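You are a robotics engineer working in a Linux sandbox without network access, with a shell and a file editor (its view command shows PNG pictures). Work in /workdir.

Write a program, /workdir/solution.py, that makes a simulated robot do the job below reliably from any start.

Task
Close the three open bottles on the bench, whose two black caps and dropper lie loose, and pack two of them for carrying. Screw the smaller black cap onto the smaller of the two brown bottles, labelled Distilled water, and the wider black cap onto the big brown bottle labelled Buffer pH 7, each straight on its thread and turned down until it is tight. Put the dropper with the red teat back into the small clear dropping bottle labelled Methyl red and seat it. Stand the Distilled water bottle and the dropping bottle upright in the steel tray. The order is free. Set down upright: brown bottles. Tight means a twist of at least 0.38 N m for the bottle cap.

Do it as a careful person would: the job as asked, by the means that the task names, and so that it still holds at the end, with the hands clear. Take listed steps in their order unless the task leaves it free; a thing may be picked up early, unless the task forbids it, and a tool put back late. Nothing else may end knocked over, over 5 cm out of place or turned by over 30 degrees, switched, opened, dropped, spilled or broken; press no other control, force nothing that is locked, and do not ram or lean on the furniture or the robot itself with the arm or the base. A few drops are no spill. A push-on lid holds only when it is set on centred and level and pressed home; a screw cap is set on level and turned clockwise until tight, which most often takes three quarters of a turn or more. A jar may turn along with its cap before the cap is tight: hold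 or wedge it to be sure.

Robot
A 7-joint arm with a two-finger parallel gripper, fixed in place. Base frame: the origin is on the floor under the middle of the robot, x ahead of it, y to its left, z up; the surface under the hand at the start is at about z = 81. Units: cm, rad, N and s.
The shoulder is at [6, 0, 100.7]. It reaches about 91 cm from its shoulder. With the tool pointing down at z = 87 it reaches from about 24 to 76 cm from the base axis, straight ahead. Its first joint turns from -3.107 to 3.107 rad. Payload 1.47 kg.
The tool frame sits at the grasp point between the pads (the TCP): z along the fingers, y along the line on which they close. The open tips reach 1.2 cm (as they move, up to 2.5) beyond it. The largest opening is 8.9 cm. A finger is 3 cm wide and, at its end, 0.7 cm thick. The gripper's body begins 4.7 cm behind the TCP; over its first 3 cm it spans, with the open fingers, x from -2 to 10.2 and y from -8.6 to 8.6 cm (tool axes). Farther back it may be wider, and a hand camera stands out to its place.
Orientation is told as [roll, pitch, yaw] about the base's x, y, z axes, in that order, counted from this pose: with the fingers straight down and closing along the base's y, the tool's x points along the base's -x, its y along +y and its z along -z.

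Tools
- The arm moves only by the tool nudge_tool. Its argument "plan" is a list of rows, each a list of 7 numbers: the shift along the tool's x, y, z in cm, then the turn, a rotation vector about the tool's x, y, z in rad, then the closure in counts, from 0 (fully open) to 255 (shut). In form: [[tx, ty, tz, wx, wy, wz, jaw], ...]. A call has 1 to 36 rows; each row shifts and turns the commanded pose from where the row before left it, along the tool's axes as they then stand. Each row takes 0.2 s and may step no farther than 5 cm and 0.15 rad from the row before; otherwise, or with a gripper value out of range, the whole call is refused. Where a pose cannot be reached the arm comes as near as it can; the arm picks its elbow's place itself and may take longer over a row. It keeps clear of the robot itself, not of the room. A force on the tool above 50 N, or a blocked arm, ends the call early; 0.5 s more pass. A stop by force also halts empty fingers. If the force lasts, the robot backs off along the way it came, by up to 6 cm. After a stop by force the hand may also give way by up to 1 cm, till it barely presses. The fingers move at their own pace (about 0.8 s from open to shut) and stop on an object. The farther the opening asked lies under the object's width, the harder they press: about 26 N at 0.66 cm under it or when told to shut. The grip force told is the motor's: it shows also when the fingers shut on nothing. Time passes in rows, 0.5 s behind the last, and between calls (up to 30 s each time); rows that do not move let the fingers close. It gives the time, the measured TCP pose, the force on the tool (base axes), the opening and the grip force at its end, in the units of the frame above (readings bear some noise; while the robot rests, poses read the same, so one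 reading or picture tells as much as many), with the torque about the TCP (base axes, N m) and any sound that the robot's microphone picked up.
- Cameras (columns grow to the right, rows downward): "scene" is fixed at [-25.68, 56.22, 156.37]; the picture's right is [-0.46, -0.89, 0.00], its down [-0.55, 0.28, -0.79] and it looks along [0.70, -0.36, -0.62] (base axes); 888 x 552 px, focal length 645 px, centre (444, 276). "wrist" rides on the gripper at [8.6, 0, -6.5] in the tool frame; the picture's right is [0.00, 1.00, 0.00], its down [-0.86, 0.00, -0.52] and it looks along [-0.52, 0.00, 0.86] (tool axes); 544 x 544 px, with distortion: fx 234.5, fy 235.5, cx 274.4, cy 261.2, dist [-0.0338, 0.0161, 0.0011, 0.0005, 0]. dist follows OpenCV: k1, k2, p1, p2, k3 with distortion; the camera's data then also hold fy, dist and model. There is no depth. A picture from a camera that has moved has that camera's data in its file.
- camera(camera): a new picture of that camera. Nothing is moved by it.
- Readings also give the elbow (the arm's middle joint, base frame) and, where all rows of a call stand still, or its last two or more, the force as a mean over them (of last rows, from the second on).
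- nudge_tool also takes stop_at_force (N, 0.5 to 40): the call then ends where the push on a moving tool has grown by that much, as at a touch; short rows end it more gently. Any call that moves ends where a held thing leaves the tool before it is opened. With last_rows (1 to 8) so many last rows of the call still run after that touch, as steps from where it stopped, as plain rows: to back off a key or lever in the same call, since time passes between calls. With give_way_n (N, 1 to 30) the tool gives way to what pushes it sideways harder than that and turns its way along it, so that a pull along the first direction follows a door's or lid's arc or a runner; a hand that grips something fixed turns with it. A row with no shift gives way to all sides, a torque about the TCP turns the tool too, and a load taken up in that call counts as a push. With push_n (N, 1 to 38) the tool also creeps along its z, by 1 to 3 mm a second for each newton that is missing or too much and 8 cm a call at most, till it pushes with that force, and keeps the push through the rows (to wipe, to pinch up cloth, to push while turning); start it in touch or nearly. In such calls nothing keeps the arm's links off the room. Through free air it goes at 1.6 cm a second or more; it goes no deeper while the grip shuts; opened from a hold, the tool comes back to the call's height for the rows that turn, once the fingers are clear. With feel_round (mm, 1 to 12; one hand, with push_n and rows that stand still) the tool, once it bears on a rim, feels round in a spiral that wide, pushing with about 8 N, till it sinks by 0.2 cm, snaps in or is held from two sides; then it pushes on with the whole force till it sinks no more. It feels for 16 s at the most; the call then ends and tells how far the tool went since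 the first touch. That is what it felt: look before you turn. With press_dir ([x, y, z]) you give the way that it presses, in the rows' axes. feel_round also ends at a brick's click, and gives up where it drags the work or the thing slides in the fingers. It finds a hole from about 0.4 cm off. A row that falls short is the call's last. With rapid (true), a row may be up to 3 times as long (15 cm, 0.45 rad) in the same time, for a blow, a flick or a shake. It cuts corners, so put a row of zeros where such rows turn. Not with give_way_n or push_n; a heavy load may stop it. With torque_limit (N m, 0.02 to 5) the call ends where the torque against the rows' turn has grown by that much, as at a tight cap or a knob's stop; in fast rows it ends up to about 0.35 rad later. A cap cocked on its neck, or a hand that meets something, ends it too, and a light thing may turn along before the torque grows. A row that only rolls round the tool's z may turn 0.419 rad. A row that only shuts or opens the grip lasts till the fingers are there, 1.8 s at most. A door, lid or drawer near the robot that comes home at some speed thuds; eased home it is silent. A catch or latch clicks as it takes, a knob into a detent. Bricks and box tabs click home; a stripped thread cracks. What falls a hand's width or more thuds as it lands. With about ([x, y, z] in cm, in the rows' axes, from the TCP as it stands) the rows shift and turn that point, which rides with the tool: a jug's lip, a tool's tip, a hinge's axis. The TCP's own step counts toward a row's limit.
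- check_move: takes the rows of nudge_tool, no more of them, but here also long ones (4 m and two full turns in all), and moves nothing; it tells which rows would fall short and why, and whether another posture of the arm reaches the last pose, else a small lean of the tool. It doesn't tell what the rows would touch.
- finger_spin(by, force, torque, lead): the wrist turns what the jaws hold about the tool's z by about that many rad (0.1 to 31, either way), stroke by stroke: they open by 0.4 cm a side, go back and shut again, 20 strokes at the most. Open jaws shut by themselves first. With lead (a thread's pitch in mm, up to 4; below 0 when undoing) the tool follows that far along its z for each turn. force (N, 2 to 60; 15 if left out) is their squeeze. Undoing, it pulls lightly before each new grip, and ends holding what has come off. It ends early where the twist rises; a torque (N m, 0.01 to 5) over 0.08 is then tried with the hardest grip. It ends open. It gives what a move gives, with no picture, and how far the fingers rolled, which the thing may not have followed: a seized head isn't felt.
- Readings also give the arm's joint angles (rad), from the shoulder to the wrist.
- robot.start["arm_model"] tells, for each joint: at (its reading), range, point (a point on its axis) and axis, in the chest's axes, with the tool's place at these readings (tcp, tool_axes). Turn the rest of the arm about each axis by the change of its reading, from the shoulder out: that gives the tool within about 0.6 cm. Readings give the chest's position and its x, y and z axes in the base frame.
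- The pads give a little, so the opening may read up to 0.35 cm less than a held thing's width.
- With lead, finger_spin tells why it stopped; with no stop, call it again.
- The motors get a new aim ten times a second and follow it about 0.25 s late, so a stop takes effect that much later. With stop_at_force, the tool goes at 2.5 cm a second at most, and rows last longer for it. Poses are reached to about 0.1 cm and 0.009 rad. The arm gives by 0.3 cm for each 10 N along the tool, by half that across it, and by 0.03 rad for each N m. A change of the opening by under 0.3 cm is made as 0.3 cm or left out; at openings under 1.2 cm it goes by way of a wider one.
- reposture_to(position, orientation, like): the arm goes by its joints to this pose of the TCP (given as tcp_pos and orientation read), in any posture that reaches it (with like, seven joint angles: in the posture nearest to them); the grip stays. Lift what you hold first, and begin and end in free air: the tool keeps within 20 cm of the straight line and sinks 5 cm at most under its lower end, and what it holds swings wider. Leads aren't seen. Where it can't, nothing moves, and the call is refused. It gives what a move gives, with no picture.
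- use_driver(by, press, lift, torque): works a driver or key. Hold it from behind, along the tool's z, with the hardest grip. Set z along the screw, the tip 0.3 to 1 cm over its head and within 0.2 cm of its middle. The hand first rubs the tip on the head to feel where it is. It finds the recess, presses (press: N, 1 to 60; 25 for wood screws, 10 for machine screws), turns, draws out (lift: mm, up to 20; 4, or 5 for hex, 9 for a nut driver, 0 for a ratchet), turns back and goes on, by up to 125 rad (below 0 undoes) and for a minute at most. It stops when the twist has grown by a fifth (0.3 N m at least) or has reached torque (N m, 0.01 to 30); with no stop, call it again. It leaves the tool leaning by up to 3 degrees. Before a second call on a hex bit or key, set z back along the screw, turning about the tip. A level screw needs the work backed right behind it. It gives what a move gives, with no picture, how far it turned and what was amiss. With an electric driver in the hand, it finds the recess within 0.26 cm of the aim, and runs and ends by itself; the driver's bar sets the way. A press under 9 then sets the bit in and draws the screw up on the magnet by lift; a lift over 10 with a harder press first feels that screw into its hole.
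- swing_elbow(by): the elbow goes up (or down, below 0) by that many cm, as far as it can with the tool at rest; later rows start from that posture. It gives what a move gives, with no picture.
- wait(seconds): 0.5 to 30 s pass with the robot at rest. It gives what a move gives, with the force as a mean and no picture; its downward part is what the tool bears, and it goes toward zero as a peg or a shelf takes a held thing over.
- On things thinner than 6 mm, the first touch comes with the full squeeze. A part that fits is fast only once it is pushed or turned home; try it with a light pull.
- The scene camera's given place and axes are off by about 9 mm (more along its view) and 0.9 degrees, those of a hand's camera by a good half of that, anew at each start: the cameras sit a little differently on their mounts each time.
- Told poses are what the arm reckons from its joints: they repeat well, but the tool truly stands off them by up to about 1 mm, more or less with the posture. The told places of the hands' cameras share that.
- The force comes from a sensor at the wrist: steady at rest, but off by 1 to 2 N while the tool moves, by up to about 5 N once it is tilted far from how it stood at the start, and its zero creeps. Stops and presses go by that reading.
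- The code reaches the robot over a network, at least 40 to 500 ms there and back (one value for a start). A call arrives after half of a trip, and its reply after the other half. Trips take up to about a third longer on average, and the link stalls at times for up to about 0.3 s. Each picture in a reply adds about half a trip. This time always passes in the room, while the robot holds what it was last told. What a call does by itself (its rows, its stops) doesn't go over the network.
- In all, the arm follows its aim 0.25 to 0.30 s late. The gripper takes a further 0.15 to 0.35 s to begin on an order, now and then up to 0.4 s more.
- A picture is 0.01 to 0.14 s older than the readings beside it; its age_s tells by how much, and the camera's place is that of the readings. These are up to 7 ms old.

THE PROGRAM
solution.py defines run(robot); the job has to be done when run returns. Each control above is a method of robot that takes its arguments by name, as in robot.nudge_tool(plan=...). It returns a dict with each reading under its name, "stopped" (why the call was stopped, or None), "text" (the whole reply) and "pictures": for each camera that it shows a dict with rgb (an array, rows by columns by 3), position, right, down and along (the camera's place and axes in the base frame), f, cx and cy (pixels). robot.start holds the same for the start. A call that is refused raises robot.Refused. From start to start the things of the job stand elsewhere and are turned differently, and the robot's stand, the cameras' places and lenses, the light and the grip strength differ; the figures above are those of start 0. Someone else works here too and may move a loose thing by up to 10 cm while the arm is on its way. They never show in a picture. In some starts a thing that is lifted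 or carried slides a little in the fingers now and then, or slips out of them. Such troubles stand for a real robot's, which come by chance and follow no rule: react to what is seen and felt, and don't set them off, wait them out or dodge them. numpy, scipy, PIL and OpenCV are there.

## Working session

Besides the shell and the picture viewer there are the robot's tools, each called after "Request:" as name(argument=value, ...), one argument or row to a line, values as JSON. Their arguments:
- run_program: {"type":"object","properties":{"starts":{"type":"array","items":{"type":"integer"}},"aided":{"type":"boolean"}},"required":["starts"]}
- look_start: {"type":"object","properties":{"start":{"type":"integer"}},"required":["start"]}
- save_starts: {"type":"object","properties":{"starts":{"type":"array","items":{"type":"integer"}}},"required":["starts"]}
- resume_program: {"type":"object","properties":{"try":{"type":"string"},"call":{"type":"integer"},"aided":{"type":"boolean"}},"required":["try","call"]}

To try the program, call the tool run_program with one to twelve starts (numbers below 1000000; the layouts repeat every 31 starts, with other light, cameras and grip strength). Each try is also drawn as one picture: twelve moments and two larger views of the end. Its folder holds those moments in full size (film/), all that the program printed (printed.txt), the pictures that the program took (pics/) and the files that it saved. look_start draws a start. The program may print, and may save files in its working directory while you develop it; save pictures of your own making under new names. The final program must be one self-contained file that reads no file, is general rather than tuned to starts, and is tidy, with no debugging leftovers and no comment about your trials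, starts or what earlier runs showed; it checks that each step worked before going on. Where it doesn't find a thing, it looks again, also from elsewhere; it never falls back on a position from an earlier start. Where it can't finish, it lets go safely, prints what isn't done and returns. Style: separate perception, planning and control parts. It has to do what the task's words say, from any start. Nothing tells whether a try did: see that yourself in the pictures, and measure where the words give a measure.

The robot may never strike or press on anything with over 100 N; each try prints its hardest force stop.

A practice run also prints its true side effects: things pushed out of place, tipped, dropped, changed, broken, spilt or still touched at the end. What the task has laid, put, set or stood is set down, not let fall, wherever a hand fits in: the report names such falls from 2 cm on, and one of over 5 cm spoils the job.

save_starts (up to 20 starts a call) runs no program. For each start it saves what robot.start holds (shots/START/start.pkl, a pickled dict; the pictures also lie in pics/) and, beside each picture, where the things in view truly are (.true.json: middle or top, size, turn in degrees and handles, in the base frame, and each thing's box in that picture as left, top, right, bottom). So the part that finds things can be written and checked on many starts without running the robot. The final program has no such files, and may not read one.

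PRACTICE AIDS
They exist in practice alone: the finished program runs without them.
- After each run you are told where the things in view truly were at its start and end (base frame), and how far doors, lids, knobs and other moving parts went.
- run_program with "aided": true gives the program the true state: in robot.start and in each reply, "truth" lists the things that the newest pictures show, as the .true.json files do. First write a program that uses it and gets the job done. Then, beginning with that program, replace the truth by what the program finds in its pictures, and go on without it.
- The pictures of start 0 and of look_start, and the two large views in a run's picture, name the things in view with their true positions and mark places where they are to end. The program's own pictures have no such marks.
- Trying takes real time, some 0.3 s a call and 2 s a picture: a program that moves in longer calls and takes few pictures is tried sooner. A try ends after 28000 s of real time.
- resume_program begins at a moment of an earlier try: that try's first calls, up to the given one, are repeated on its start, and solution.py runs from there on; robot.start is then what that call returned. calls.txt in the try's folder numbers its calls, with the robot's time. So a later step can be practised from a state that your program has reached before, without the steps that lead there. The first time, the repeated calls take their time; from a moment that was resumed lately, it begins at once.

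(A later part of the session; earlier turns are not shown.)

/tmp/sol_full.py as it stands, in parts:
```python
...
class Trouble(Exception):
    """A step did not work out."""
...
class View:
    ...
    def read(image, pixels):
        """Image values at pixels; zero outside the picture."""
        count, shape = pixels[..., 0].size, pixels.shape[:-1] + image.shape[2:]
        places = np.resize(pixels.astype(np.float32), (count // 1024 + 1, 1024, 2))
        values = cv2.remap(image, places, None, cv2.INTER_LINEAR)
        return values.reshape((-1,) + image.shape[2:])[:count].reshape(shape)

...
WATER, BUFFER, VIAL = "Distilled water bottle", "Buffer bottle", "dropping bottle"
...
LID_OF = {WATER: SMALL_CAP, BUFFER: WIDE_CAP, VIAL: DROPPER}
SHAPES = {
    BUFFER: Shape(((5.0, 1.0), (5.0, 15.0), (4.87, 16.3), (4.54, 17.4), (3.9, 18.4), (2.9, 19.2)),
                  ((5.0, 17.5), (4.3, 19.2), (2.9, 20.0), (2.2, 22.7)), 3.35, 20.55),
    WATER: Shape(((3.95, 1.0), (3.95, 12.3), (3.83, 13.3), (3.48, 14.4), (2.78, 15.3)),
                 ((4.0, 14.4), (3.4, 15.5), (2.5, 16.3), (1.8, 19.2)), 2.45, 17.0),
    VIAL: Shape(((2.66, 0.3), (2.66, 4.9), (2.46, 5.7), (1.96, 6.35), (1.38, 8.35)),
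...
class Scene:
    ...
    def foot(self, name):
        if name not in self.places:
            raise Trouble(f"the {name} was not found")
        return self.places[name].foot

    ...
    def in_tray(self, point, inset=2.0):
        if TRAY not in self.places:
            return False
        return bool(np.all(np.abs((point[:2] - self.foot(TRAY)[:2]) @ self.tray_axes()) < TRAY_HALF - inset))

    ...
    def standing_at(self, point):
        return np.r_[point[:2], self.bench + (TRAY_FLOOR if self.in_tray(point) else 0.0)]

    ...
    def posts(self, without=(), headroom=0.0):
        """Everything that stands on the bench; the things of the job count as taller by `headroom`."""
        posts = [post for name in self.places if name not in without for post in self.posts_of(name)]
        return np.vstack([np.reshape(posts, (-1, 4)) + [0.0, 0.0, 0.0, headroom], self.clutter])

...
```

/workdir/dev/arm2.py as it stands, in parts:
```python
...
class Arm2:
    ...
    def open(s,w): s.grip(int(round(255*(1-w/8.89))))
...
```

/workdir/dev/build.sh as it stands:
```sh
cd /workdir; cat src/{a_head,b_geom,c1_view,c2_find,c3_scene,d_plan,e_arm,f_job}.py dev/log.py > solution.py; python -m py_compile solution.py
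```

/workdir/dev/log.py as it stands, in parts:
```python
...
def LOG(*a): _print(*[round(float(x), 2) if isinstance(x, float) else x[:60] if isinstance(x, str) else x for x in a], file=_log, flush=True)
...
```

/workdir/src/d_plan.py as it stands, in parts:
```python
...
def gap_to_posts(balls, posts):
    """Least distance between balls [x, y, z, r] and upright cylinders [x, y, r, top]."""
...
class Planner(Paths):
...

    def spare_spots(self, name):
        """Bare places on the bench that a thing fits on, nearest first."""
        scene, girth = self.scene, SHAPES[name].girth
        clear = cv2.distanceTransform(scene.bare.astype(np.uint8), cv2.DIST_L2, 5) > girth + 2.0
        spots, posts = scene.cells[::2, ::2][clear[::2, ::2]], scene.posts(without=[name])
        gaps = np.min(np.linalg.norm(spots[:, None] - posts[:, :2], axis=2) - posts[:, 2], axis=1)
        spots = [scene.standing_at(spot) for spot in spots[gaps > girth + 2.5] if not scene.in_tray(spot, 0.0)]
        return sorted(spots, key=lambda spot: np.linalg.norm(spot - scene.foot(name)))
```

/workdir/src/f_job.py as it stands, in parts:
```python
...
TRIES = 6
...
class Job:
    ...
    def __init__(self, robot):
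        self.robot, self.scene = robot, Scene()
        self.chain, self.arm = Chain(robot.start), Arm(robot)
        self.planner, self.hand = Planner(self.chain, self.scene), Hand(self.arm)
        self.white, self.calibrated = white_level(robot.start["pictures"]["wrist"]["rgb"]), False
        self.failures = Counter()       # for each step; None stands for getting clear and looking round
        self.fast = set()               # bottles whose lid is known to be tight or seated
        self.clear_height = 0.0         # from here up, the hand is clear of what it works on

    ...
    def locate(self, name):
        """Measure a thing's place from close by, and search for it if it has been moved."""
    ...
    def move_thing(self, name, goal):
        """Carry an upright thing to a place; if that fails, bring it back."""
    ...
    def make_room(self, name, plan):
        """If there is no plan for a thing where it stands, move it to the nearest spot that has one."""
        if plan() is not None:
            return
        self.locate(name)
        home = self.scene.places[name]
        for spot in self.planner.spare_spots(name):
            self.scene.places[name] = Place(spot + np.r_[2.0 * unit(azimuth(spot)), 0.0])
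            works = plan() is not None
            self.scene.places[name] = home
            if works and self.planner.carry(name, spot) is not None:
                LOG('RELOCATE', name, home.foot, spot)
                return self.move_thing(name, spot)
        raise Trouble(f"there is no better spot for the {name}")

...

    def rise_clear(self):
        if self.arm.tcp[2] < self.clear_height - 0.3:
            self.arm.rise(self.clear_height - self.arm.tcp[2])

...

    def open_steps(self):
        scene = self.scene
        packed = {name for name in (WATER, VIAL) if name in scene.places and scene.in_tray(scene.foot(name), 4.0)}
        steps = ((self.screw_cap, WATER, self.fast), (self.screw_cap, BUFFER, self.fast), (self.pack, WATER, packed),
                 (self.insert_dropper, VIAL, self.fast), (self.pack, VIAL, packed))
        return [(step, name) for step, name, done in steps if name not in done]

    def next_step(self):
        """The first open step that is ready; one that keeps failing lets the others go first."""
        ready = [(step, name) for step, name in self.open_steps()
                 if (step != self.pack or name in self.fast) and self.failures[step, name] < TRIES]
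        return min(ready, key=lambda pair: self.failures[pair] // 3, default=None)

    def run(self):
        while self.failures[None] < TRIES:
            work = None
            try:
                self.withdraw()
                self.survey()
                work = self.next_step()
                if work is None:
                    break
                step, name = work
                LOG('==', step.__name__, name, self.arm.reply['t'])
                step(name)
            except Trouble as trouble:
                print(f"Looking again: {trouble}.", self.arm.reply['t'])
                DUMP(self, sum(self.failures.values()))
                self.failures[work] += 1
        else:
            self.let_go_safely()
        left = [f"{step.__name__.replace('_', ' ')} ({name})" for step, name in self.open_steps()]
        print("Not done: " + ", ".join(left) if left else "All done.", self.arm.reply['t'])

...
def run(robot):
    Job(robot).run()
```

View /workdir/runs/040_start312/film.png

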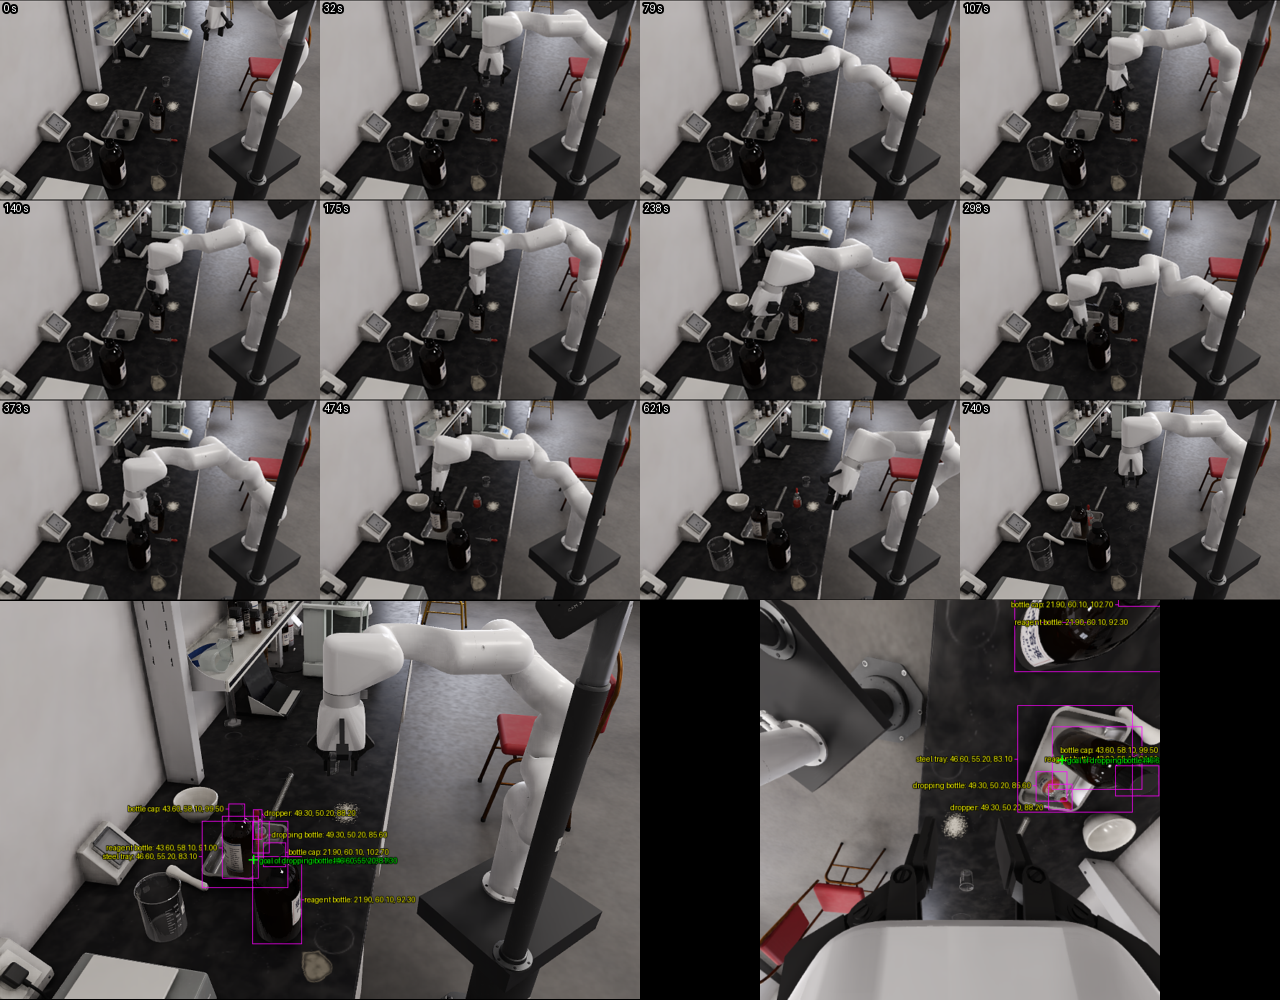

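```bash
cd /workdir; python - <<'EOF'
p='src/f_job.py'; s=open(p).read()
s=s.replace('''        self.clear_height = 0.0         # from here up''','''        self.homes = {}                 # where things stood before they were moved for room
        self.clear_height = 0.0         # from here up''')
s=s.replace('''                LOG('RELOCATE', name, home.foot, spot)
''','''                LOG('RELOCATE', name, home.foot, spot)
                self.homes.setdefault(name, home.foot)
''')
s=s.replace('''    def rise_clear(self):''','''    def bring_back(self, bottle):
        self.locate(bottle)
        if not self.planner.fits(bottle, self.homes[bottle], 0.3):
            raise Trouble(f"the {bottle}'s old place is taken")
        self.move_thing(bottle, self.homes[bottle])

    def rise_clear(self):''')
old=s[s.index("    def open_steps(self):"):s.index("    def run(self):")]
new='''    def open_steps(self):
        scene, bottles = self.scene, LID_OF.keys() & self.scene.places.keys()
        packed = {name for name in bottles if scene.in_tray(scene.foot(name), 4.0)}
        back = {name for name in bottles if np.linalg.norm(self.homes.get(name, scene.foot(name)) - scene.foot(name)) < 3.0}
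        steps = ((self.screw_cap, WATER, self.fast), (self.screw_cap, BUFFER, self.fast), (self.bring_back, BUFFER, back),
                 (self.pack, WATER, packed), (self.insert_dropper, VIAL, self.fast), (self.pack, VIAL, packed))
        return [(step, name) for step, name, done in steps if name not in done]

    def next_step(self):
        """Each bottle's steps go in their order; a step that keeps failing lets the other bottles go first."""
        firsts = {}
        for step, name in self.open_steps():
            firsts.setdefault(name, (step, name))
        ready = [work for work in firsts.values() if self.failures[work] < TRIES]
        return min(ready, key=lambda work: self.failures[work] // 3, default=None)

'''
s=s.replace(old,new); open(p,'w').write(s)
p='src/d_plan.py'; s=open(p).read()
old=s[s.index("    def spare_spots(self, name):"):]
new='''    def fits(self, name, foot, room):
        """Whether a thing could stand at a place with so much room round it."""
        return gap_to_posts(np.array([[*foot, SHAPES[name].girth]]), self.scene.posts(without=[name])) > room

    def spare_spots(self, name):
        """Bare places on the bench that a thing fits on, nearest first."""
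        scene = self.scene
        clear = cv2.distanceTransform(scene.bare.astype(np.uint8), cv2.DIST_L2, 5) > SHAPES[name].girth + 2.0
        spots = [scene.standing_at(spot) for spot in scene.cells[::2, ::2][clear[::2, ::2]] if not scene.in_tray(spot, 0.0)]
        spots.sort(key=lambda spot: np.linalg.norm(spot - scene.foot(name)))
        return (spot for spot in spots if self.fits(name, spot, 2.5))
'''
s=s.replace(old,new); open(p,'w').write(s)
EOF
bash dev/build.sh
```

```text
(no output)
```

Request:
run_program(
  starts=[343,345,352,355,364,311,313,315,316,317,318,319],
)

```text
start 343: the program ran to its end; ended at 911 s after 395 calls; force stops 0; side effects: none; picture: runs/042_start343/film.png
truly, at the start (base frame, cm): reagent bottle middle [37.3, 40.0, 90.6], turned 180.0 degrees; reagent bottle middle [19.7, 73.5, 92.3], turned -21.0 degrees; dropping bottle middle [55.1, 28.7, 85.2], turned 13.0 degrees; steel tray top [46.6, 55.2, 81.3], turned -45.0 degrees
truly, at the end (base frame, cm): reagent bottle middle [43.4, 58.1, 91.0], turned 176.0 degrees; reagent bottle middle [19.7, 73.5, 92.3], turned -28.0 degrees; dropping bottle middle [49.2, 50.1, 85.6], turned -46.0 degrees; steel tray top [46.6, 55.2, 81.3], turned -45.0 degrees; bottle cap middle [43.4, 58.1, 99.5], turned 132.0 degrees; dropper middle [49.2, 50.1, 88.2], turned 120.0 degrees; bottle cap middle [19.7, 73.5, 102.7], turned -97.0 degrees; steel tray middle [46.6, 55.2, 83.1], turned -45.0 degrees
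truly, parts that move: end cupboard right drawer slides from 0 (shut) to 360 (open) mm: 0 at the start, 0 to 0 on the way, 0 at the end; end socket cover turns from 0 (shut) to 140 (open) degrees: -0 at the start, -0 to -0 on the way, -0 at the end; stirrer plate stir dial turns from 0 (shut) to 180 (open) degrees: 0 at the start, 0 to 0 on the way, 0 at the end; stirrer plate heat dial turns from 270 (shut) to 0 (open) degrees: 270 at the start, 270 to 270 on the way, 270 at the end
All done. 910.4

start 345: the program ran to its end; ended at 1537 s after 710 calls; force stops 0; side effects: none; picture: runs/042_start345/film.png
truly, at the start (base frame, cm): reagent bottle middle [41.1, 20.4, 90.6], turned 143.0 degrees; reagent bottle middle [15.8, 69.7, 92.3], turned 95.0 degrees; dropping bottle middle [63.8, 49.8, 85.2], turned 56.0 degrees; steel tray top [46.6, 55.2, 81.3], turned -45.0 degrees; dropper middle [27.3, 41.4, 82.1], turned -45.0 degrees; bottle cap middle [43.1, 58.7, 82.7], turned -45.0 degrees; bottle cap middle [49.5, 52.3, 82.7], turned -45.0 degrees
truly, at the end (base frame, cm): reagent bottle middle [43.6, 58.2, 91.0], turned 131.0 degrees; reagent bottle middle [15.7, 69.9, 92.3], turned 101.0 degrees; dropping bottle middle [49.2, 50.1, 85.6], turned 93.0 degrees; steel tray top [46.6, 55.2, 81.3], turned -45.0 degrees; bottle cap middle [43.6, 58.2, 99.5], turned 102.0 degrees; dropper middle [49.2, 50.1, 88.2], turned -146.0 degrees; bottle cap middle [15.7, 69.9, 102.7], turned -110.0 degrees; steel tray middle [46.6, 55.2, 83.1], turned -45.0 degrees
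truly, parts that move: end socket cover turns from 0 (shut) to 140 (open) degrees: -0 at the start, -0 to -0 on the way, -0 at the end; stirrer plate heat dial turns from 270 (shut) to 0 (open) degrees: 270 at the start, 270 to 270 on the way, 270 at the end; stirrer plate stir dial turns from 0 (shut) to 180 (open) degrees: 0 at the start, 0 to 0 on the way, 0 at the end; end cupboard right drawer slides from 0 (shut) to 360 (open) mm: 0 at the start, 0 to 0 on the way, 0 at the end
Looking again: the cap did not come to rest on the thread. 520.1
Looking again: the dropping bottle is no longer where it was. 978.6
Looking again: the dropper hangs askew in the fingers. 1111.8
Looking again: the dropper did not snap in. 1262.1
All done. 1536.6

start 352: the program ran to its end; ended at 894 s after 420 calls; force stops 0; side effects: none; picture: runs/042_start352/film.png
truly, at the start (base frame, cm): reagent bottle middle [37.1, 17.2, 90.6], turned -112.0 degrees; reagent bottle middle [23.4, 63.6, 92.3], turned -51.0 degrees; dropping bottle middle [32.6, 28.8, 85.2], turned -103.0 degrees; steel tray top [43.1, 51.6, 81.3], turned -45.0 degrees; dropper middle [23.7, 37.9, 82.1], turned -45.0 degrees
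truly, at the end (base frame, cm): reagent bottle middle [39.9, 54.5, 91.0], turned -97.0 degrees; reagent bottle middle [23.3, 63.6, 92.3], turned -55.0 degrees; dropping bottle middle [45.7, 46.4, 85.6], turned -176.0 degrees; steel tray top [43.1, 51.6, 81.3], turned -45.0 degrees; bottle cap middle [39.9, 54.5, 99.5], turned 123.0 degrees; dropper middle [45.7, 46.4, 88.2], turned 117.0 degrees; steel tray middle [43.1, 51.6, 83.1], turned -45.0 degrees
truly, parts that move: end cupboard right drawer slides from 0 (shut) to 360 (open) mm: 0 at the start, 0 to 0 on the way, 0 at the end; end socket cover turns from 0 (shut) to 140 (open) degrees: -0 at the start, -0 to -0 on the way, -0 at the end; stirrer plate stir dial turns from 0 (shut) to 180 (open) degrees: 0 at the start, 0 to 0 on the way, 0 at the end; stirrer plate heat dial turns from 270 (shut) to 0 (open) degrees: 270 at the start, 270 to 270 on the way, 270 at the end
Looking again: the thing did not come to stand where it should. 266.1
All done. 893.7

start 355: the program ran to its end; ended at 3182 s after 1669 calls; force stops 0; side effects: none; picture: runs/042_start355/film.png
truly, at the start (base frame, cm): reagent bottle middle [24.5, 25.1, 90.6], turned -70.0 degrees; reagent bottle middle [11.6, 66.8, 92.3], turned -25.0 degrees; dropping bottle middle [62.9, 36.8, 85.2], turned -103.0 degrees; steel tray top [39.6, 48.1, 81.3], turned -45.0 degrees
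truly, at the end (base frame, cm): reagent bottle middle [36.6, 51.1, 91.0], turned -75.0 degrees; reagent bottle middle [11.7, 66.7, 92.3], turned -23.0 degrees; dropping bottle middle [42.2, 42.9, 85.6], turned -167.0 degrees; steel tray top [39.6, 48.1, 81.3], turned -45.0 degrees; bottle cap middle [36.6, 51.1, 99.5], turned 130.0 degrees; dropper middle [42.2, 42.9, 88.2], turned 110.0 degrees; bottle cap middle [11.7, 66.7, 102.7], turned -89.0 degrees; steel tray middle [39.6, 48.1, 83.1], turned -45.0 degrees; porcelain pestle middle [40.4, 64.4, 82.3], turned -45.0 degrees; bath beaker middle [29.0, 74.2, 87.3], turned -75.0 degrees
truly, parts that move: end socket cover turns from 0 (shut) to 140 (open) degrees: -0 at the start, -0 to -0 on the way, -0 at the end; stirrer plate heat dial turns from 270 (shut) to 0 (open) degrees: 270 at the start, 270 to 270 on the way, 270 at the end; stirrer plate stir dial turns from 0 (shut) to 180 (open) degrees: 0 at the start, 0 to 0 on the way, 0 at the end; end cupboard right drawer slides from 0 (shut) to 360 (open) mm: 0 at the start, 0 to 0 on the way, 0 at the end
Looking again: the cap did not go over the neck. 535.3
Looking again: the cap did not go over the neck. 888.1
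Looking again: the cap did not go over the neck. 1237.9
Looking again: the thing did not come to stand where it should. 1370.8
Looking again: the thing did not come to stand where it should. 1479.3
Looking again: the thing did not come to stand where it should. 1588.9
Looking again: the fingers met something on their way down. 1667.6
Looking again: the fingers met something on their way down. 1750.7
Looking again: the fingers met something on their way down. 1835.4
Looking again: the cap did not go over the neck. 2159.2
Looking again: the cap did not go over the neck. 2508.9
Looking again: the thing did not come to stand where it should. 2775.9
All done. 3181.7

start 364: the program ran to its end; ended at 1049 s after 441 calls; force stops 0; side effects: none; picture: runs/042_start364/film.png
truly, at the start (base frame, cm): reagent bottle middle [46.5, 33.3, 90.6], turned 161.0 degrees; reagent bottle middle [31.3, 64.6, 92.3], turned 113.0 degrees; dropping bottle middle [69.4, 44.0, 85.2], turned 9.0 degrees; steel tray top [50.2, 51.6, 81.3], turned -45.0 degrees
truly, at the end (base frame, cm): reagent bottle middle [47.1, 54.7, 91.0], turned 169.0 degrees; reagent bottle middle [31.1, 64.6, 92.3], turned 113.0 degrees; dropping bottle middle [52.7, 46.6, 85.6], turned 43.0 degrees; bottle cap middle [31.1, 64.6, 102.7], turned 87.0 degrees; bottle cap middle [47.1, 54.7, 99.5], turned 128.0 degrees; dropper middle [52.7, 46.6, 88.2], turned -143.0 degrees; steel tray middle [50.2, 51.6, 83.1], turned -45.0 degrees
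truly, parts that move: end socket cover turns from 0 (shut) to 140 (open) degrees: -0 at the start, -0 to -0 on the way, -0 at the end; stirrer plate stir dial turns from 0 (shut) to 180 (open) degrees: 0 at the start, 0 to 0 on the way, 0 at the end; stirrer plate heat dial turns from 270 (shut) to 0 (open) degrees: 270 at the start, 270 to 270 on the way, 270 at the end; end cupboard right drawer slides from 0 (shut) to 360 (open) mm: 0 at the start, 0 to 0 on the way, 0 at the end
Looking again: the thing did not come to stand where it should. 329.5
All done. 1048.1

start 311: the program ran to its end; ended at 801 s after 404 calls; force stops 0; side effects: none; picture: runs/042_start311/film.png
truly, at the start (base frame, cm): reagent bottle middle [49.1, 13.0, 90.6], turned -180.0 degrees; reagent bottle middle [18.7, 62.3, 92.3], turned 84.0 degrees; dropping bottle middle [33.1, 36.6, 85.2], turned 122.0 degrees; steel tray top [46.6, 55.2, 81.3], turned -45.0 degrees
truly, at the end (base frame, cm): reagent bottle middle [43.6, 58.2, 91.0], turned -148.0 degrees; reagent bottle middle [18.7, 62.2, 92.3], turned 86.0 degrees; dropping bottle middle [49.1, 50.0, 85.6], turned 43.0 degrees; steel tray top [46.6, 55.2, 81.3], turned -45.0 degrees; bottle cap middle [18.7, 62.2, 102.7], turned -105.0 degrees; bottle cap middle [43.6, 58.2, 99.5], turned 128.0 degrees; dropper middle [49.1, 50.0, 88.2], turned 126.0 degrees; steel tray middle [46.6, 55.2, 83.1], turned -45.0 degrees
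truly, parts that move: end socket cover turns from 0 (shut) to 140 (open) degrees: -0 at the start, -0 to -0 on the way, -0 at the end; stirrer plate stir dial turns from 0 (shut) to 180 (open) degrees: 0 at the start, 0 to 0 on the way, 0 at the end; stirrer plate heat dial turns from 270 (shut) to 0 (open) degrees: 270 at the start, 270 to 270 on the way, 270 at the end; end cupboard right drawer slides from 0 (shut) to 360 (open) mm: 0 at the start, 0 to 0 on the way, 0 at the end
All done. 800.6

start 313: the program ran to its end; ended at 828 s after 402 calls; force stops 0; side effects: none; picture: runs/042_start313/film.png
truly, at the start (base frame, cm): reagent bottle middle [47.7, 12.3, 90.6], turned -34.0 degrees; reagent bottle middle [27.6, 48.2, 92.3], turned 70.0 degrees; dropping bottle middle [73.9, 36.9, 85.2], turned -154.0 degrees; steel tray top [53.7, 48.1, 81.3], turned -45.0 degrees; sponge middle [0.0, 67.9, 82.6]; stirrer plate stir dial middle [14.7, 76.3, 86.0], turned to 0.0 degrees (shut 0.0, open 180.0)
truly, at the end (base frame, cm): reagent bottle middle [50.9, 51.3, 91.0], turned -12.0 degrees; reagent bottle middle [27.6, 48.1, 92.3], turned 71.0 degrees; dropping bottle middle [56.2, 42.9, 85.6], turned -119.0 degrees; steel tray top [53.7, 48.1, 81.3], turned -45.0 degrees; bottle cap middle [27.6, 48.1, 102.7], turned -109.0 degrees; bottle cap middle [50.9, 51.3, 99.5], turned 131.0 degrees; dropper middle [56.2, 42.9, 88.2], turned -159.0 degrees; steel tray middle [53.7, 48.1, 83.1], turned -45.0 degrees
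truly, parts that move: stirrer plate stir dial turns from 0 (shut) to 180 (open) degrees: 0 at the start, 0 to 0 on the way, 0 at the end; end socket cover turns from 0 (shut) to 140 (open) degrees: -0 at the start, -0 to -0 on the way, -0 at the end; stirrer plate heat dial turns from 270 (shut) to 0 (open) degrees: 270 at the start, 270 to 270 on the way, 270 at the end; end cupboard right drawer slides from 0 (shut) to 360 (open) mm: 0 at the start, 0 to 0 on the way, 0 at the end
Looking again: the dropper hangs askew in the fingers. 534.9
All done. 828.1

start 315: the program ran to its end; ended at 748 s after 349 calls; force stops 0; side effects: none; picture: runs/042_start315/film.png
truly, at the start (base frame, cm): reagent bottle middle [33.8, 21.7, 90.6], turned -106.0 degrees; reagent bottle middle [12.4, 61.1, 92.3], turned 124.0 degrees; dropping bottle middle [46.9, 5.5, 85.2], turned 51.0 degrees; steel tray top [46.6, 48.1, 81.3], turned -45.0 degrees; dropper middle [27.3, 34.4, 82.1], turned -45.0 degrees
truly, at the end (base frame, cm): reagent bottle middle [43.8, 51.2, 91.0], turned -102.0 degrees; reagent bottle middle [12.4, 61.1, 92.3], turned 126.0 degrees; dropping bottle middle [49.2, 43.0, 85.6], turned 13.0 degrees; bottle cap middle [43.8, 51.2, 99.5], turned 129.0 degrees; bottle cap middle [12.4, 61.1, 102.7], turned 93.0 degrees; dropper middle [49.2, 43.0, 88.2], turned 115.0 degrees; steel tray middle [46.7, 48.1, 83.1], turned -45.0 degrees
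truly, parts that move: end socket cover turns from 0 (shut) to 140 (open) degrees: -0 at the start, -0 to -0 on the way, -0 at the end; end cupboard right drawer slides from 0 (shut) to 360 (open) mm: 0 at the start, 0 to 0 on the way, 0 at the end; stirrer plate stir dial turns from 0 (shut) to 180 (open) degrees: 0 at the start, 0 to 0 on the way, 0 at the end; stirrer plate heat dial turns from 270 (shut) to 0 (open) degrees: 270 at the start, 270 to 270 on the way, 270 at the end
All done. 747.6

start 316: the program ran to its end; ended at 738 s after 364 calls; force stops 0; side effects: none; picture: runs/042_start316/film.png
truly, at the start (base frame, cm): reagent bottle middle [39.9, 18.0, 90.6], turned 69.0 degrees; reagent bottle middle [14.4, 45.0, 92.3], turned 9.0 degrees; dropping bottle middle [63.6, 0.3, 85.2], turned 48.0 degrees; steel tray top [50.2, 44.5, 81.3], turned -45.0 degrees; dropper middle [30.8, 30.8, 82.1], turned -45.0 degrees
truly, at the end (base frame, cm): reagent bottle middle [47.0, 47.4, 91.0], turned 79.0 degrees; reagent bottle middle [14.4, 44.9, 92.3], turned 12.0 degrees; dropping bottle middle [52.7, 39.5, 85.6], turned 14.0 degrees; steel tray top [50.2, 44.5, 81.3], turned -45.0 degrees; bottle cap middle [14.4, 44.9, 102.7], turned -100.0 degrees; bottle cap middle [47.0, 47.4, 99.5], turned 136.0 degrees; dropper middle [52.7, 39.5, 88.2], turned 118.0 degrees; steel tray middle [50.2, 44.5, 83.1], turned -45.0 degrees; bath beaker middle [39.6, 70.7, 87.3], turned -75.0 degrees
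truly, parts that move: stirrer plate stir dial turns from 0 (shut) to 180 (open) degrees: 0 at the start, 0 to 0 on the way, 0 at the end; end socket cover turns from 0 (shut) to 140 (open) degrees: -0 at the start, -0 to -0 on the way, -0 at the end; stirrer plate heat dial turns from 270 (shut) to 0 (open) degrees: 270 at the start, 270 to 270 on the way, 270 at the end; end cupboard right drawer slides from 0 (shut) to 360 (open) mm: 0 at the start, 0 to 0 on the way, 0 at the end
All done. 737.6

start 317: the program ran to its end; ended at 2778 s after 1403 calls; force stops 0; side effects: none; picture: runs/042_start317/film.png
truly, at the start (base frame, cm): reagent bottle middle [52.5, 9.8, 90.6], turned 148.0 degrees; reagent bottle middle [18.6, 51.2, 92.3], turned 144.0 degrees; dropping bottle middle [30.8, 19.9, 85.2], turned -156.0 degrees; steel tray top [46.6, 48.1, 81.3], turned -45.0 degrees
truly, at the end (base frame, cm): reagent bottle middle [43.6, 51.0, 91.0], turned 175.0 degrees; reagent bottle middle [18.7, 51.2, 92.3], turned 146.0 degrees; dropping bottle middle [49.2, 43.0, 85.6], turned 129.0 degrees; steel tray top [46.7, 48.1, 81.3], turned -45.0 degrees; bottle cap middle [18.7, 51.2, 102.7], turned 85.0 degrees; bottle cap middle [43.6, 51.0, 99.5], turned 127.0 degrees; dropper middle [49.2, 43.0, 88.2], turned 110.0 degrees; steel tray middle [46.7, 48.1, 83.1], turned -45.0 degrees
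truly, parts that move: end socket cover turns from 0 (shut) to 140 (open) degrees: -0 at the start, -0 to -0 on the way, -0 at the end; end cupboard right drawer slides from 0 (shut) to 360 (open) mm: 0 at the start, 0 to 0 on the way, 0 at the end; stirrer plate stir dial turns from 0 (shut) to 180 (open) degrees: 0 at the start, 0 to 0 on the way, 0 at the end; stirrer plate heat dial turns from 270 (shut) to 0 (open) degrees: 270 at the start, 270 to 270 on the way, 270 at the end
Looking again: the cap did not go over the neck. 498.9
Looking again: the cap did not go over the neck. 842.3
Looking again: the cap did not go over the neck. 1179.8
Looking again: the thing did not come to stand where it should. 1330.9
Looking again: the thing did not come to stand where it should. 1464.3
Looking again: the thing did not come to stand where it should. 1600.3
Looking again: the thing did not come to stand where it should. 1842.5
Looking again: the thing did not come to stand where it should. 1956.7
Looking again: the thing did not come to stand where it should. 2071.0
Looking again: the cap did not go over the neck. 2392.6
All done. 2778.3

start 318: the program ran to its end; ended at 766 s after 377 calls; force stops 0; side effects: none; picture: runs/042_start318/film.png
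truly, at the start (base frame, cm): reagent bottle middle [42.0, 17.5, 90.6], turned 135.0 degrees; reagent bottle middle [11.7, 51.0, 92.3], turned -69.0 degrees; dropping bottle middle [32.0, 27.4, 85.2], turned -157.0 degrees; steel tray top [46.7, 55.2, 81.3], turned -45.0 degrees; dropper middle [27.3, 41.4, 82.1], turned -45.0 degrees
truly, at the end (base frame, cm): reagent bottle middle [43.6, 58.3, 91.0], turned 114.0 degrees; reagent bottle middle [11.6, 51.0, 92.3], turned -74.0 degrees; dropping bottle middle [49.2, 50.2, 85.6], turned 131.0 degrees; steel tray top [46.7, 55.2, 81.3], turned -45.0 degrees; bottle cap middle [11.6, 51.0, 102.7], turned -103.0 degrees; bottle cap middle [43.6, 58.3, 99.5], turned 88.0 degrees; dropper middle [49.2, 50.2, 88.2], turned 118.0 degrees; steel tray middle [46.7, 55.2, 83.1], turned -45.0 degrees
truly, parts that move: end socket cover turns from 0 (shut) to 140 (open) degrees: -0 at the start, -0 to -0 on the way, -0 at the end; stirrer plate stir dial turns from 0 (shut) to 180 (open) degrees: 0 at the start, 0 to 0 on the way, 0 at the end; stirrer plate heat dial turns from 270 (shut) to 0 (open) degrees: 270 at the start, 270 to 270 on the way, 270 at the end; end cupboard right drawer slides from 0 (shut) to 360 (open) mm: 0 at the start, 0 to 0 on the way, 0 at the end
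All done. 766.1

start 319: the program ran to its end; ended at 1018 s after 434 calls; force stops 0; side effects: none; picture: runs/042_start319/film.png
truly, at the start (base frame, cm): reagent bottle middle [63.2, 10.6, 90.6], turned 149.0 degrees; reagent bottle middle [14.8, 42.4, 92.3], turned 129.0 degrees; dropping bottle middle [37.5, 27.9, 85.2], turned 101.0 degrees; steel tray top [46.7, 41.0, 81.3], turned -45.0 degrees; dropper middle [27.3, 27.3, 82.1], turned -45.0 degrees
truly, at the end (base frame, cm): reagent bottle middle [43.7, 44.1, 91.0], turned -177.0 degrees; reagent bottle middle [14.9, 42.4, 92.3], turned 133.0 degrees; dropping bottle middle [49.2, 35.8, 85.6], turned 27.0 degrees; steel tray top [46.7, 41.0, 81.3], turned -45.0 degrees; bottle cap middle [14.9, 42.4, 102.7], turned 58.0 degrees; bottle cap middle [43.7, 44.1, 99.5], turned 143.0 degrees; dropper middle [49.2, 35.8, 88.2], turned 120.0 degrees; steel tray middle [46.7, 41.0, 83.1], turned -45.0 degrees; bath beaker middle [36.1, 67.2, 87.3], turned -75.0 degrees; porcelain pestle middle [47.4, 57.3, 82.3], turned -45.0 degrees
truly, parts that move: stirrer plate stir dial turns from 0 (shut) to 180 (open) degrees: 0 at the start, 0 to 0 on the way, 0 at the end; end socket cover turns from 0 (shut) to 140 (open) degrees: -0 at the start, -0 to -0 on the way, -0 at the end; stirrer plate heat dial turns from 270 (shut) to 0 (open) degrees: 270 at the start, 270 to 270 on the way, 270 at the end; end cupboard right drawer slides from 0 (shut) to 360 (open) mm: 0 at the start, 0 to 0 on the way, 0 at the end
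Looking again: the cap did not come to rest on the thread. 432.6
All done. 1016.9
```

```bash
cd /workdir; grep -v "^go\|^found\|^peck\|^  \|^<run\|Traceback" runs/042_start317/log.txt | cut -c1-200 | head -90
```

```text
calib [ -0.06  -0.72  -2.03 -34.38  36.68  15.45   0.13] 81.1
== screw_cap Distilled water bottle 32.5
measure small cap 3 [49.51 45.3 ] [-0.04 -0.02] 0.19
measure small cap 1 [49.46 45.2 ] [-0.05 -0.1 ] 0.27
took 3.45 28.3
measure small cap 1 [49.54 45.27] [ 0.03 -0.03] 0.27
took 3.45 28.3
measure Distilled water bottle 3 [52.6  9.8] [ 0.15 -0.15] 0.33
measure Distilled water bottle 1 [52.45  9.95] [-0.15  0.15] 0.3
thread [-0.12 -0.01 -2.21] stopped in row 16: the force on the tool changed by as much 
stroke 4.53 stopped in row 34: the torque grew by the amount asked; the  [ 52.5    9.86 100.63] 3.45
flats [3.39 3.39 3.39 3.36 3.31 3.36] 3.31
tighten 25.02 -0.02 [0.   0.23 0.27 0.27 0.31 0.29 0.34 0.43 0.44 0.46] 0.04 3.31
== screw_cap Buffer bottle 207.2
measure wide cap 3 [43.18 51.62] [ 0.   -0.05] 0.24
measure wide cap 1 [43.21 51.64] [0.03 0.02] 0.31
took 4.29 27.6
measure wide cap 1 [43.25 51.75] [0.07 0.13] 0.27
took 4.29 27.7
measure Buffer bottle 3 [18.7 51.2] [-0.05  0.05] 0.38
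measure Buffer bottle 1 [18.65 51.25] [-0.05  0.05] 0.35
Looking again: the cap did not go over the neck. 498.9

put back [-0.05  0.04 -0.  ] [0.3 0.3 0.9]
== screw_cap Buffer bottle 545.6
measure wide cap 3 [43.23 51.64] [-0.03 -0.03] 0.25
measure wide cap 1 [43.28 51.64] [0.05 0.  ] 0.31
took 4.29 27.9
measure wide cap 1 [43.33 51.74] [0.1 0.1] 0.28
took 4.29 28.1
measure Buffer bottle 3 [18.7 51.2] [-0.05  0.05] 0.38
measure Buffer bottle 1 [18.6  51.25] [-0.1   0.05] 0.36
Looking again: the cap did not go over the neck. 842.3

put back [ 0.    0.09 -0.05] [ 0.3 -0.1  0.9]
== screw_cap Buffer bottle 889.4
measure wide cap 3 [43.35 51.72] [-0.02 -0.07] 0.25
measure wide cap 1 [43.4  51.72] [0.05 0.  ] 0.31
took 4.29 27.9
measure wide cap 1 [43.4  51.82] [0.05 0.1 ] 0.28
took 4.29 27.9
measure Buffer bottle 3 [18.75 51.2 ] [0.   0.05] 0.39
measure Buffer bottle 1 [18.6  51.25] [-0.15  0.05] 0.37
Looking again: the cap did not go over the neck. 1179.8

put back [ 0.01 -0.04  0.03] [ 0.4 -0.5  1.4]
== pack Distilled water bottle 1227.0
measure Distilled water bottle 3 [52.6   9.95] [ 0.05 -0.1 ] 0.29
measure Distilled water bottle 1 [52.75  9.9 ] [ 0.15 -0.05] 0.28
took 3.31 28.1
weight 7.6
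set down stopped in row 24: the force on the tool changed by as much  [-0.02  0.06  2.86] [ 0.1 -0.6 -3.3]
weight 7.5
set down stopped in row 11: the force on the tool changed by as much  [ 0.05 -0.02  0.09] [ 0.  -0.9 -4.2]
Looking again: the thing did not come to stand where it should. 1330.9
ame)

== pack Distilled water bottle 1364.0
measure Distilled water bottle 3 [52.71  9.87] [ 0.11 -0.13] 0.3
measure Distilled water bottle 1 [52.81  9.87] [0.1 0. ] 0.27
took 3.31 27.7
weight 7.6
set down stopped in row 25: the force on the tool changed by as much  [-0.03  0.    2.74] [ 0.3 -0.3 -3.2]
weight 7.3
set down stopped in row 11: the force on the tool changed by as much  [-0.08 -0.01 -0.03] [ 0.3 -0.4 -4. ]
Looking again: the thing did not come to stand where it should. 1464.3
ame)

== pack Distilled water bottle 1497.7
measure Distilled water bottle 3 [52.65  9.9 ] [ 0.05 -0.1 ] 0.3
measure Distilled water bottle 1 [52.8  9.9] [0.15 0.  ] 0.28
took 3.28 27.8
weight 7.4
set down stopped in row 25: the force on the tool changed by as much  [0.08 0.05 2.77] [ 0.1 -0.8 -2.9]
weight 7.4
set down stopped in row 11: the force on the tool changed by as much  [-0.01  0.05  0.04] [ 0.  -0.2 -4.1]
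Looking again: the thing did not come to stand where it should. 1600.3
ame)

== insert_dropper dropping bottle 1633.6
measure dropping bottle 3 [30.8 19.9] [0. 0.] 0.3
measure dropper 3 [27.3 34.4] [-0.  0.] 0.9
measure dropper 1 [27.4  34.55] [0.1  0.15] 0.9
took 1.45 27.8
inward [7.93 6.07 6.05] [ 5.92 15.64]
held dropper -0.01 0.1 0.33
vial below 0.8068998
load [-4.15  0.05  2.35  0.65] [-9.65  0.1   3.12  0.2 ]
into mouth None [0.07 0.03 2.08]
TEXT 1722.7 stopped in row 28: the force on the tool changed by as much as was asked; the commanded pose now lies on the row's line, as far along as the tool got ['heard: snap'] 1.45 [30.94 18.11 92.2
```

```bash
cd /workdir; cat dev/t_peck.py; grep "^peck" runs/042_start317/log.txt | awk '{printf "%s ", $0; if (NR%4==0) print ""}' | sed 's/peck //g' | head -32
```

```text
import sys,glob,re,numpy as np,cv2
sys.path.insert(0,'/workdir'); from montage import montage
ims=[];lab=[]
for f in sorted(sum((glob.glob(f'runs/{r}*/log.txt') for r in sys.argv[1:]),[])):
    series=[]
    for l in open(f):
        if l.startswith('peck'):
            n=int(l.split()[1]); v=np.array(l[l.index('[')+1:l.index(']')].split(),float)
            if n==0: series.append([])
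            series[-1].append(v)
    for S in series:
        S=np.array(S); print(f[5:17],len(S),S[-1],np.round(np.percentile(S[:,2],[0,10,50,100]),2))
        if len(S)>8:
            im=np.full((400,400,3),255,np.uint8)
            for k,(x,y,z) in enumerate(S):
                p=(int(200+x*380),int(200-y*380)); cv2.circle(im,p,3,(0,0,255) if z>-0.6 else (0,160,0),-1); cv2.putText(im,'%d'%round(-z*100),(p[0]+3,p[1]-3),0,0.33,(0,0,0),1)
            ims.append(im); lab.append(f[5:17])
if ims: montage(ims,'view/a.png',3,1.0,lab)
0 [ 0.06 -0.01 -0.13] 1 [-0.07 -0.01 -0.96] 0 [ 0.01 -0.04 -0.12] 1 [-0.02  0.06 -0.12] 
2 [ 0.11 -0.   -0.12] 3 [-0.11 -0.01 -0.1 ] 4 [-0.04 -0.14 -0.11] 5 [ 0.06  0.1  -0.12] 
6 [ 0.07 -0.1  -0.14] 7 [-0.09  0.11 -0.13] 8 [-0.12 -0.1  -0.14] 9 [ 0.01  0.11 -0.13] 
10 [ 0.17  0.1  -0.12] 11 [ 0.19 -0.07 -0.15] 12 [-0.2   0.04 -0.13] 13 [-0.02  0.2  -0.11] 
14 [ 0.08 -0.21 -0.12] 15 [ 0.11  0.18 -0.13] 16 [-0.04 -0.02 -0.13] 17 [-0.24 -0.07 -0.12] 
18 [-0.13  0.17 -0.1 ] 19 [-0.07 -0.19 -0.14] 20 [ 0.17 -0.02 -0.13] 21 [ 0.2  -0.18 -0.14] 
22 [ 0.03  0.01 -0.11] 23 [-0.15 -0.21 -0.13] 24 [ 0.21  0.05 -0.13] 25 [-0.22  0.09 -0.12] 
26 [ 0.03 -0.26 -0.14] 27 [ 0.05  0.25 -0.12] 28 [ 0.09 -0.13 -0.13] 29 [-0.13  0.05 -0.13] 
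30 [-0.12  0.27 -0.12] 31 [ 0.17  0.19 -0.12] 32 [ 0.33 -0.1  -0.13] 33 [-0.25 -0.15 -0.12] 
34 [ 0.3   0.03 -0.12] 35 [-0.12 -0.06 -0.1 ] 36 [-0.25  0.21 -0.12] 37 [-0.01 -0.11 -0.12] 
38 [-0.33  0.02 -0.12] 39 [-0.1  -0.32 -0.14] 40 [ 0.23  0.13 -0.12] 41 [ 0.07  0.07 -0.14] 
42 [ 0.19 -0.27 -0.11] 43 [-0.02  0.3  -0.13] 44 [ 0.17  0.29 -0.14] 45 [ 0.23 -0.07 -0.12] 
46 [-0.16 -0.09 -0.13] 47 [ 0.01 -0.26 -0.13] 48 [-0.33  0.14 -0.13] 49 [-0.03  0.17 -0.13] 
0 [ 0.   -0.05 -0.13] 1 [-0.06  0.09 -0.17] 2 [ 0.07  0.02 -0.15] 3 [-0.07 -0.07 -0.15] 
4 [ 0.08  0.12 -0.16] 5 [ 0.06 -0.12 -0.14] 6 [-0.13  0.02 -0.15] 7 [ 0.17 -0.03 -0.14] 
8 [ 0.    0.02 -0.16] 9 [-0.08 -0.21 -0.17] 10 [-0.02  0.17 -0.13] 11 [-0.16 -0.08 -0.15] 
12 [ 0.19  0.03 -0.14] 13 [-0.16  0.16 -0.15] 14 [ 0.03 -0.19 -0.15] 15 [ 0.13 -0.12 -0.17] 
16 [-0.23  0.11 -0.14] 17 [ 0.18  0.09 -0.17] 18 [ 0.08  0.23 -0.13] 19 [-0.18  0.01 -0.15] 
20 [-0.12 -0.11 -0.15] 21 [ 0.04 -0.06 -0.15] 22 [ 0.01  0.07 -0.15] 23 [-0.03  0.22 -0.13] 
24 [ 0.19 -0.14 -0.16] 25 [ 0.01 -0.15 -0.17] 26 [ 0.14  0.18 -0.17] 27 [-0.28 -0.07 -0.15] 
28 [ 0.12 -0.25 -0.15] 29 [-0.16 -0.18 -0.14] 30 [ 0.26 -0.05 -0.16] 31 [-0.08 -0.   -0.17] 
32 [-0.13  0.27 -0.13] 33 [-0.13  0.13 -0.14] 34 [-0.01 -0.3  -0.14] 35 [ 0.25  0.12 -0.14] 
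36 [ 0.16 -0.   -0.14] 37 [-0.26  0.06 -0.14] 38 [-0.28 -0.19 -0.14] 39 [ 0.    0.3  -0.13] 
40 [ 0.22  0.24 -0.15] 41 [ 0.26  0.03 -0.14] 42 [-0.12 -0.31 -0.16] 43 [ 0.23 -0.2  -0.15] 
44 [ 0.14  0.06 -0.13] 45 [-0.26  0.22 -0.15] 46 [-0.04 -0.11 -0.16] 47 [ 0.01  0.15 -0.16] 
48 [ 0.13  0.32 -0.16] 49 [ 0.36 -0.16 -0.16] 0 [-0.03  0.04 -0.08] 1 [ 0.04 -0.07 -0.09] 
2 [ 0.1   0.07 -0.1 ] 3 [-0.04 -0.09 -0.11] 4 [-0.11  0.02 -0.1 ] 5 [ 0.02  0.09 -0.07] 
6 [ 0.13 -0.   -0.09] 7 [-0.08  0.13 -0.09] 8 [-0.16 -0.1  -0.11] 9 [ 0.11 -0.16 -0.08] 
10 [ 0.02 -0.17 -0.1 ] 11 [ 0.05  0.17 -0.09] 12 [ 0.03  0.02 -0.11] 13 [-0.21  0.05 -0.09] 
14 [ 0.19 -0.09 -0.08] 15 [-0.05 -0.16 -0.1 ] 16 [ 0.17  0.12 -0.1 ] 17 [-0.09 -0.08 -0.09] 
18 [-0.03  0.22 -0.1 ] 19 [-0.15  0.16 -0.09] 20 [ 0.23 -0.04 -0.09] 21 [-0.2  -0.01 -0.1 ] 
22 [-0.19 -0.24 -0.1 ] 23 [ 0.12 -0.02 -0.08] 24 [ 0.11  0.21 -0.08] 25 [ 0.25  0.09 -0.1 ] 
```

```bash
cd /workdir; grep -l feel_round runs/*/solution.py | tr '\n' ' '; echo; for s in 352 364 355; do echo "--- $s"; grep -v "^go\|^found\|^peck\|^  \|^<run\|Traceback\|^measure\|^$" runs/042_start$s/log.txt | grep -B7 -A6 "come to stand" | cut -c1-170 | head -24; done
```

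```text
runs/016_start0/solution.py 
--- 352
== screw_cap Buffer bottle 207.4
RELOCATE Buffer bottle [23.4  63.5  81.05] [22.   60.   81.05]
took 3.33 28.0
weight 12.9
set down None [-0.03  0.02 -0.04] [-1.6  1.6  2.4]
weight 12.9
set down stopped in row 29: the force on the tool changed by as much  [ 0.06  0.09 -0.03] [ 0.7  0.8 -7.4]
Looking again: the thing did not come to stand where it should. 266.1
~~~~~~~~~~~~^^^^^^^^^^^^^^^^^^^^^^^^^^^^^^^^^^^^^^^^^^^^
== screw_cap Buffer bottle 297.4
RELOCATE Buffer bottle [23.5  63.55 81.05] [22.   60.   81.05]
took 3.33 27.8
weight 12.7
set down stopped in row 16: the force on the tool changed by as much  [ 0.   -0.05 -0.01] [-0.7  1.4 -6.6]
--- 364
== screw_cap Buffer bottle 259.5
RELOCATE Buffer bottle [31.35 64.6  81.01] [28.   58.   81.01]
took 3.36 24.0
weight 13.1
set down None [-0.14 -0.01  0.05] [-1.  -2.2  2.1]
weight 12.6
set down stopped in row 29: the force on the tool changed by as much  [ 0.01 -0.03  0.08] [ 1.7  1.5 -7.2]
Looking again: the thing did not come to stand where it should. 329.5
~~~~~~~~~~~~^^^^^^^^^^^^^^^^^^^^^^^^^^^^^^^^^^^^^^^^^^^^
== screw_cap Buffer bottle 363.9
RELOCATE Buffer bottle [31.45 64.55 81.01] [28.   58.   81.01]
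took 3.36 24.1
weight 13.1
set down stopped in row 16: the force on the tool changed by as much  [ 0.09 -0.06 -0.09] [ 1.   1.1 -7.1]
--- 355
put back [-0.02  0.01 -0.01] [-0.1 -0.7  0.7]
== pack Distilled water bottle 1290.2
took 3.33 27.3
weight 7.5
set down stopped in row 24: the force on the tool changed by as much  [ 0.02 -0.02  2.91] [ 0.2 -0.4 -3.9]
weight 7.7
set down stopped in row 27: the force on the tool changed by as much  [-0.   -0.07  0.35] [-0.5 -0.7 -4.3]
Looking again: the thing did not come to stand where it should. 1370.8
ame)
== pack Distilled water bottle 1402.6
took 3.33 27.6
weight 7.5
set down stopped in row 24: the force on the tool changed by as much  [ 0.03 -0.04  2.89] [ 0.1  0.2 -3.8]
weight 7.6
set down stopped in row 27: the force on the tool changed by as much  [0.08 0.02 0.34] [ 0.1 -0.1 -4.8]
Looking again: the thing did not come to stand where it should. 1479.3
ame)
== pack Distilled water bottle 1510.1
took 3.33 27.4
weight 7.6
set down stopped in row 23: the force on the tool changed by as much  [0.06 0.04 2.93] [ 0.1 -0.5 -3.7]
weight 7.8
set down stopped in row 27: the force on the tool changed by as much  [-0.04  0.04  0.37] [-0.5 -0.1 -4.4]
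Looking again: the thing did not come to stand where it should. 1588.9
```

```bash
cd /workdir; python dev/t_peck.py 040 042 | cut -c1-100
```

```text
040_start310 1 [ 0.02 -0.   -0.89] [-0.89 -0.89 -0.89 -0.89]
040_start310 3 [-0.09 -0.03 -0.9 ] [-0.9  -0.77 -0.25 -0.24]
040_start312 5 [ 0.01 -0.1  -0.9 ] [-0.9  -0.61 -0.16 -0.14]
040_start312 2 [-0.08 -0.01 -0.9 ] [-0.9  -0.82 -0.52 -0.14]
040_start314 1 [ 0.03  0.01 -0.96] [-0.96 -0.96 -0.96 -0.96]
040_start314 3 [ 0.    0.06 -0.89] [-0.89 -0.72 -0.06 -0.04]
040_start321 1 [-0.02 -0.03 -0.94] [-0.94 -0.94 -0.94 -0.94]
040_start321 3 [ 0.04  0.06 -0.93] [-0.93 -0.75 -0.03 -0.03]
040_start324 14 [-0.13  0.01 -0.95] [-0.95 -0.11 -0.09 -0.07]
040_start324 6 [-0.13  0.05 -0.9 ] [-0.9  -0.62 -0.22 -0.1 ]
040_start333 2 [-0.01 -0.07 -0.97] [-0.97 -0.88 -0.54 -0.1 ]
040_start333 8 [-0.03  0.13 -0.88] [-0.88 -0.61 -0.48 -0.47]
042_start311 1 [ 0.05 -0.   -0.99] [-0.99 -0.99 -0.99 -0.99]
042_start311 28 [ 0.03 -0.01 -0.81] [-0.81 -0.48 -0.44 -0.25]
042_start313 2 [-0.06 -0.01 -0.88] [-0.88 -0.8  -0.46 -0.05]
042_start313 3 [-0.06  0.06 -0.91] [-0.91 -0.76 -0.15 -0.12]
042_start315 4 [-0.1  -0.08 -0.9 ] [-0.9  -0.64 -0.04 -0.03]
042_start315 5 [-0.14  0.02 -0.93] [-0.93 -0.61 -0.11 -0.1 ]
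042_start316 1 [ 0.04 -0.05 -0.94] [-0.94 -0.94 -0.94 -0.94]
042_start316 11 [-0.03 -0.06 -0.89] [-0.89 -0.18 -0.16 -0.13]
042_start317 2 [-0.07 -0.01 -0.96] [-0.96 -0.88 -0.54 -0.13]
042_start317 50 [-0.03  0.17 -0.13] [-0.15 -0.14 -0.12 -0.1 ]
042_start317 50 [ 0.36 -0.16 -0.16] [-0.17 -0.17 -0.15 -0.13]
042_start317 50 [-0.07 -0.34 -0.12] [-0.13 -0.12 -0.1  -0.07]
042_start317 50 [ 0.26  0.17 -0.12] [-0.15 -0.13 -0.12 -0.1 ]
042_start317 1 [ 0.02  0.04 -0.89] [-0.89 -0.89 -0.89 -0.89]
042_start318 1 [ 0.01 -0.01 -0.92] [-0.92 -0.92 -0.92 -0.92]
042_start318 4 [-0.   -0.05 -0.9 ] [-0.9  -0.7  -0.24 -0.23]
042_start319 1 [-0.  -0.  -0.9] [-0.9 -0.9 -0.9 -0.9]
042_start319 19 [ 0.22  0.04 -0.96] [-0.96 -0.74 -0.7  -0.6 ]
042_start319 1 [-0.    0.01 -0.87] [-0.87 -0.87 -0.87 -0.87]
042_start343 1 [ 0.05  0.04 -0.94] [-0.94 -0.94 -0.94 -0.94]
042_start343 7 [ 0.07  0.08 -0.9 ] [-0.9  -0.43 -0.11 -0.09]
042_start345 1 [ 0.04  0.01 -0.91] [-0.91 -0.91 -0.91 -0.91]
042_start345 33 [ 0.25  0.   -0.82] [-0.82 -0.74 -0.73 -0.31]
042_start345 1 [-0.02 -0.03 -1.02] [-1.02 -1.02 -1.02 -1.02]
042_start352 1 [-0.02  0.01 -0.94] [-0.94 -0.94 -0.94 -0.94]
042_start352 2 [-0.01  0.08 -0.89] [-0.89 -0.81 -0.47 -0.05]
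042_start355 1 [-0.05  0.04 -0.94] [-0.94 -0.94 -0.94 -0.94]
042_start355 50 [-0.15  0.21 -0.05] [-0.24 -0.06 -0.05 -0.02]
042_start355 50 [-0.03  0.1  -0.1 ] [-0.12 -0.11 -0.1  -0.07]
042_start355 50 [ 0.18  0.   -0.12] [-0.13 -0.13 -0.11 -0.08]
042_start355 50 [-0.35  0.06 -0.02] [-0.8  -0.03 -0.02  0.  ]
042_start355 50 [ 0.11 -0.08 -0.12] [-0.12 -0.1  -0.09 -0.06]
042_start355 1 [-0.01  0.02 -0.88] [-0.88 -0.88 -0.88 -0.88]
042_start364 5 [-0.02 -0.1  -0.91] [-0.91 -0.58 -0.09 -0.07]
042_start364 7 [-0.04 -0.09 -0.87] [-0.87 -0.52 -0.28 -0.23]
```

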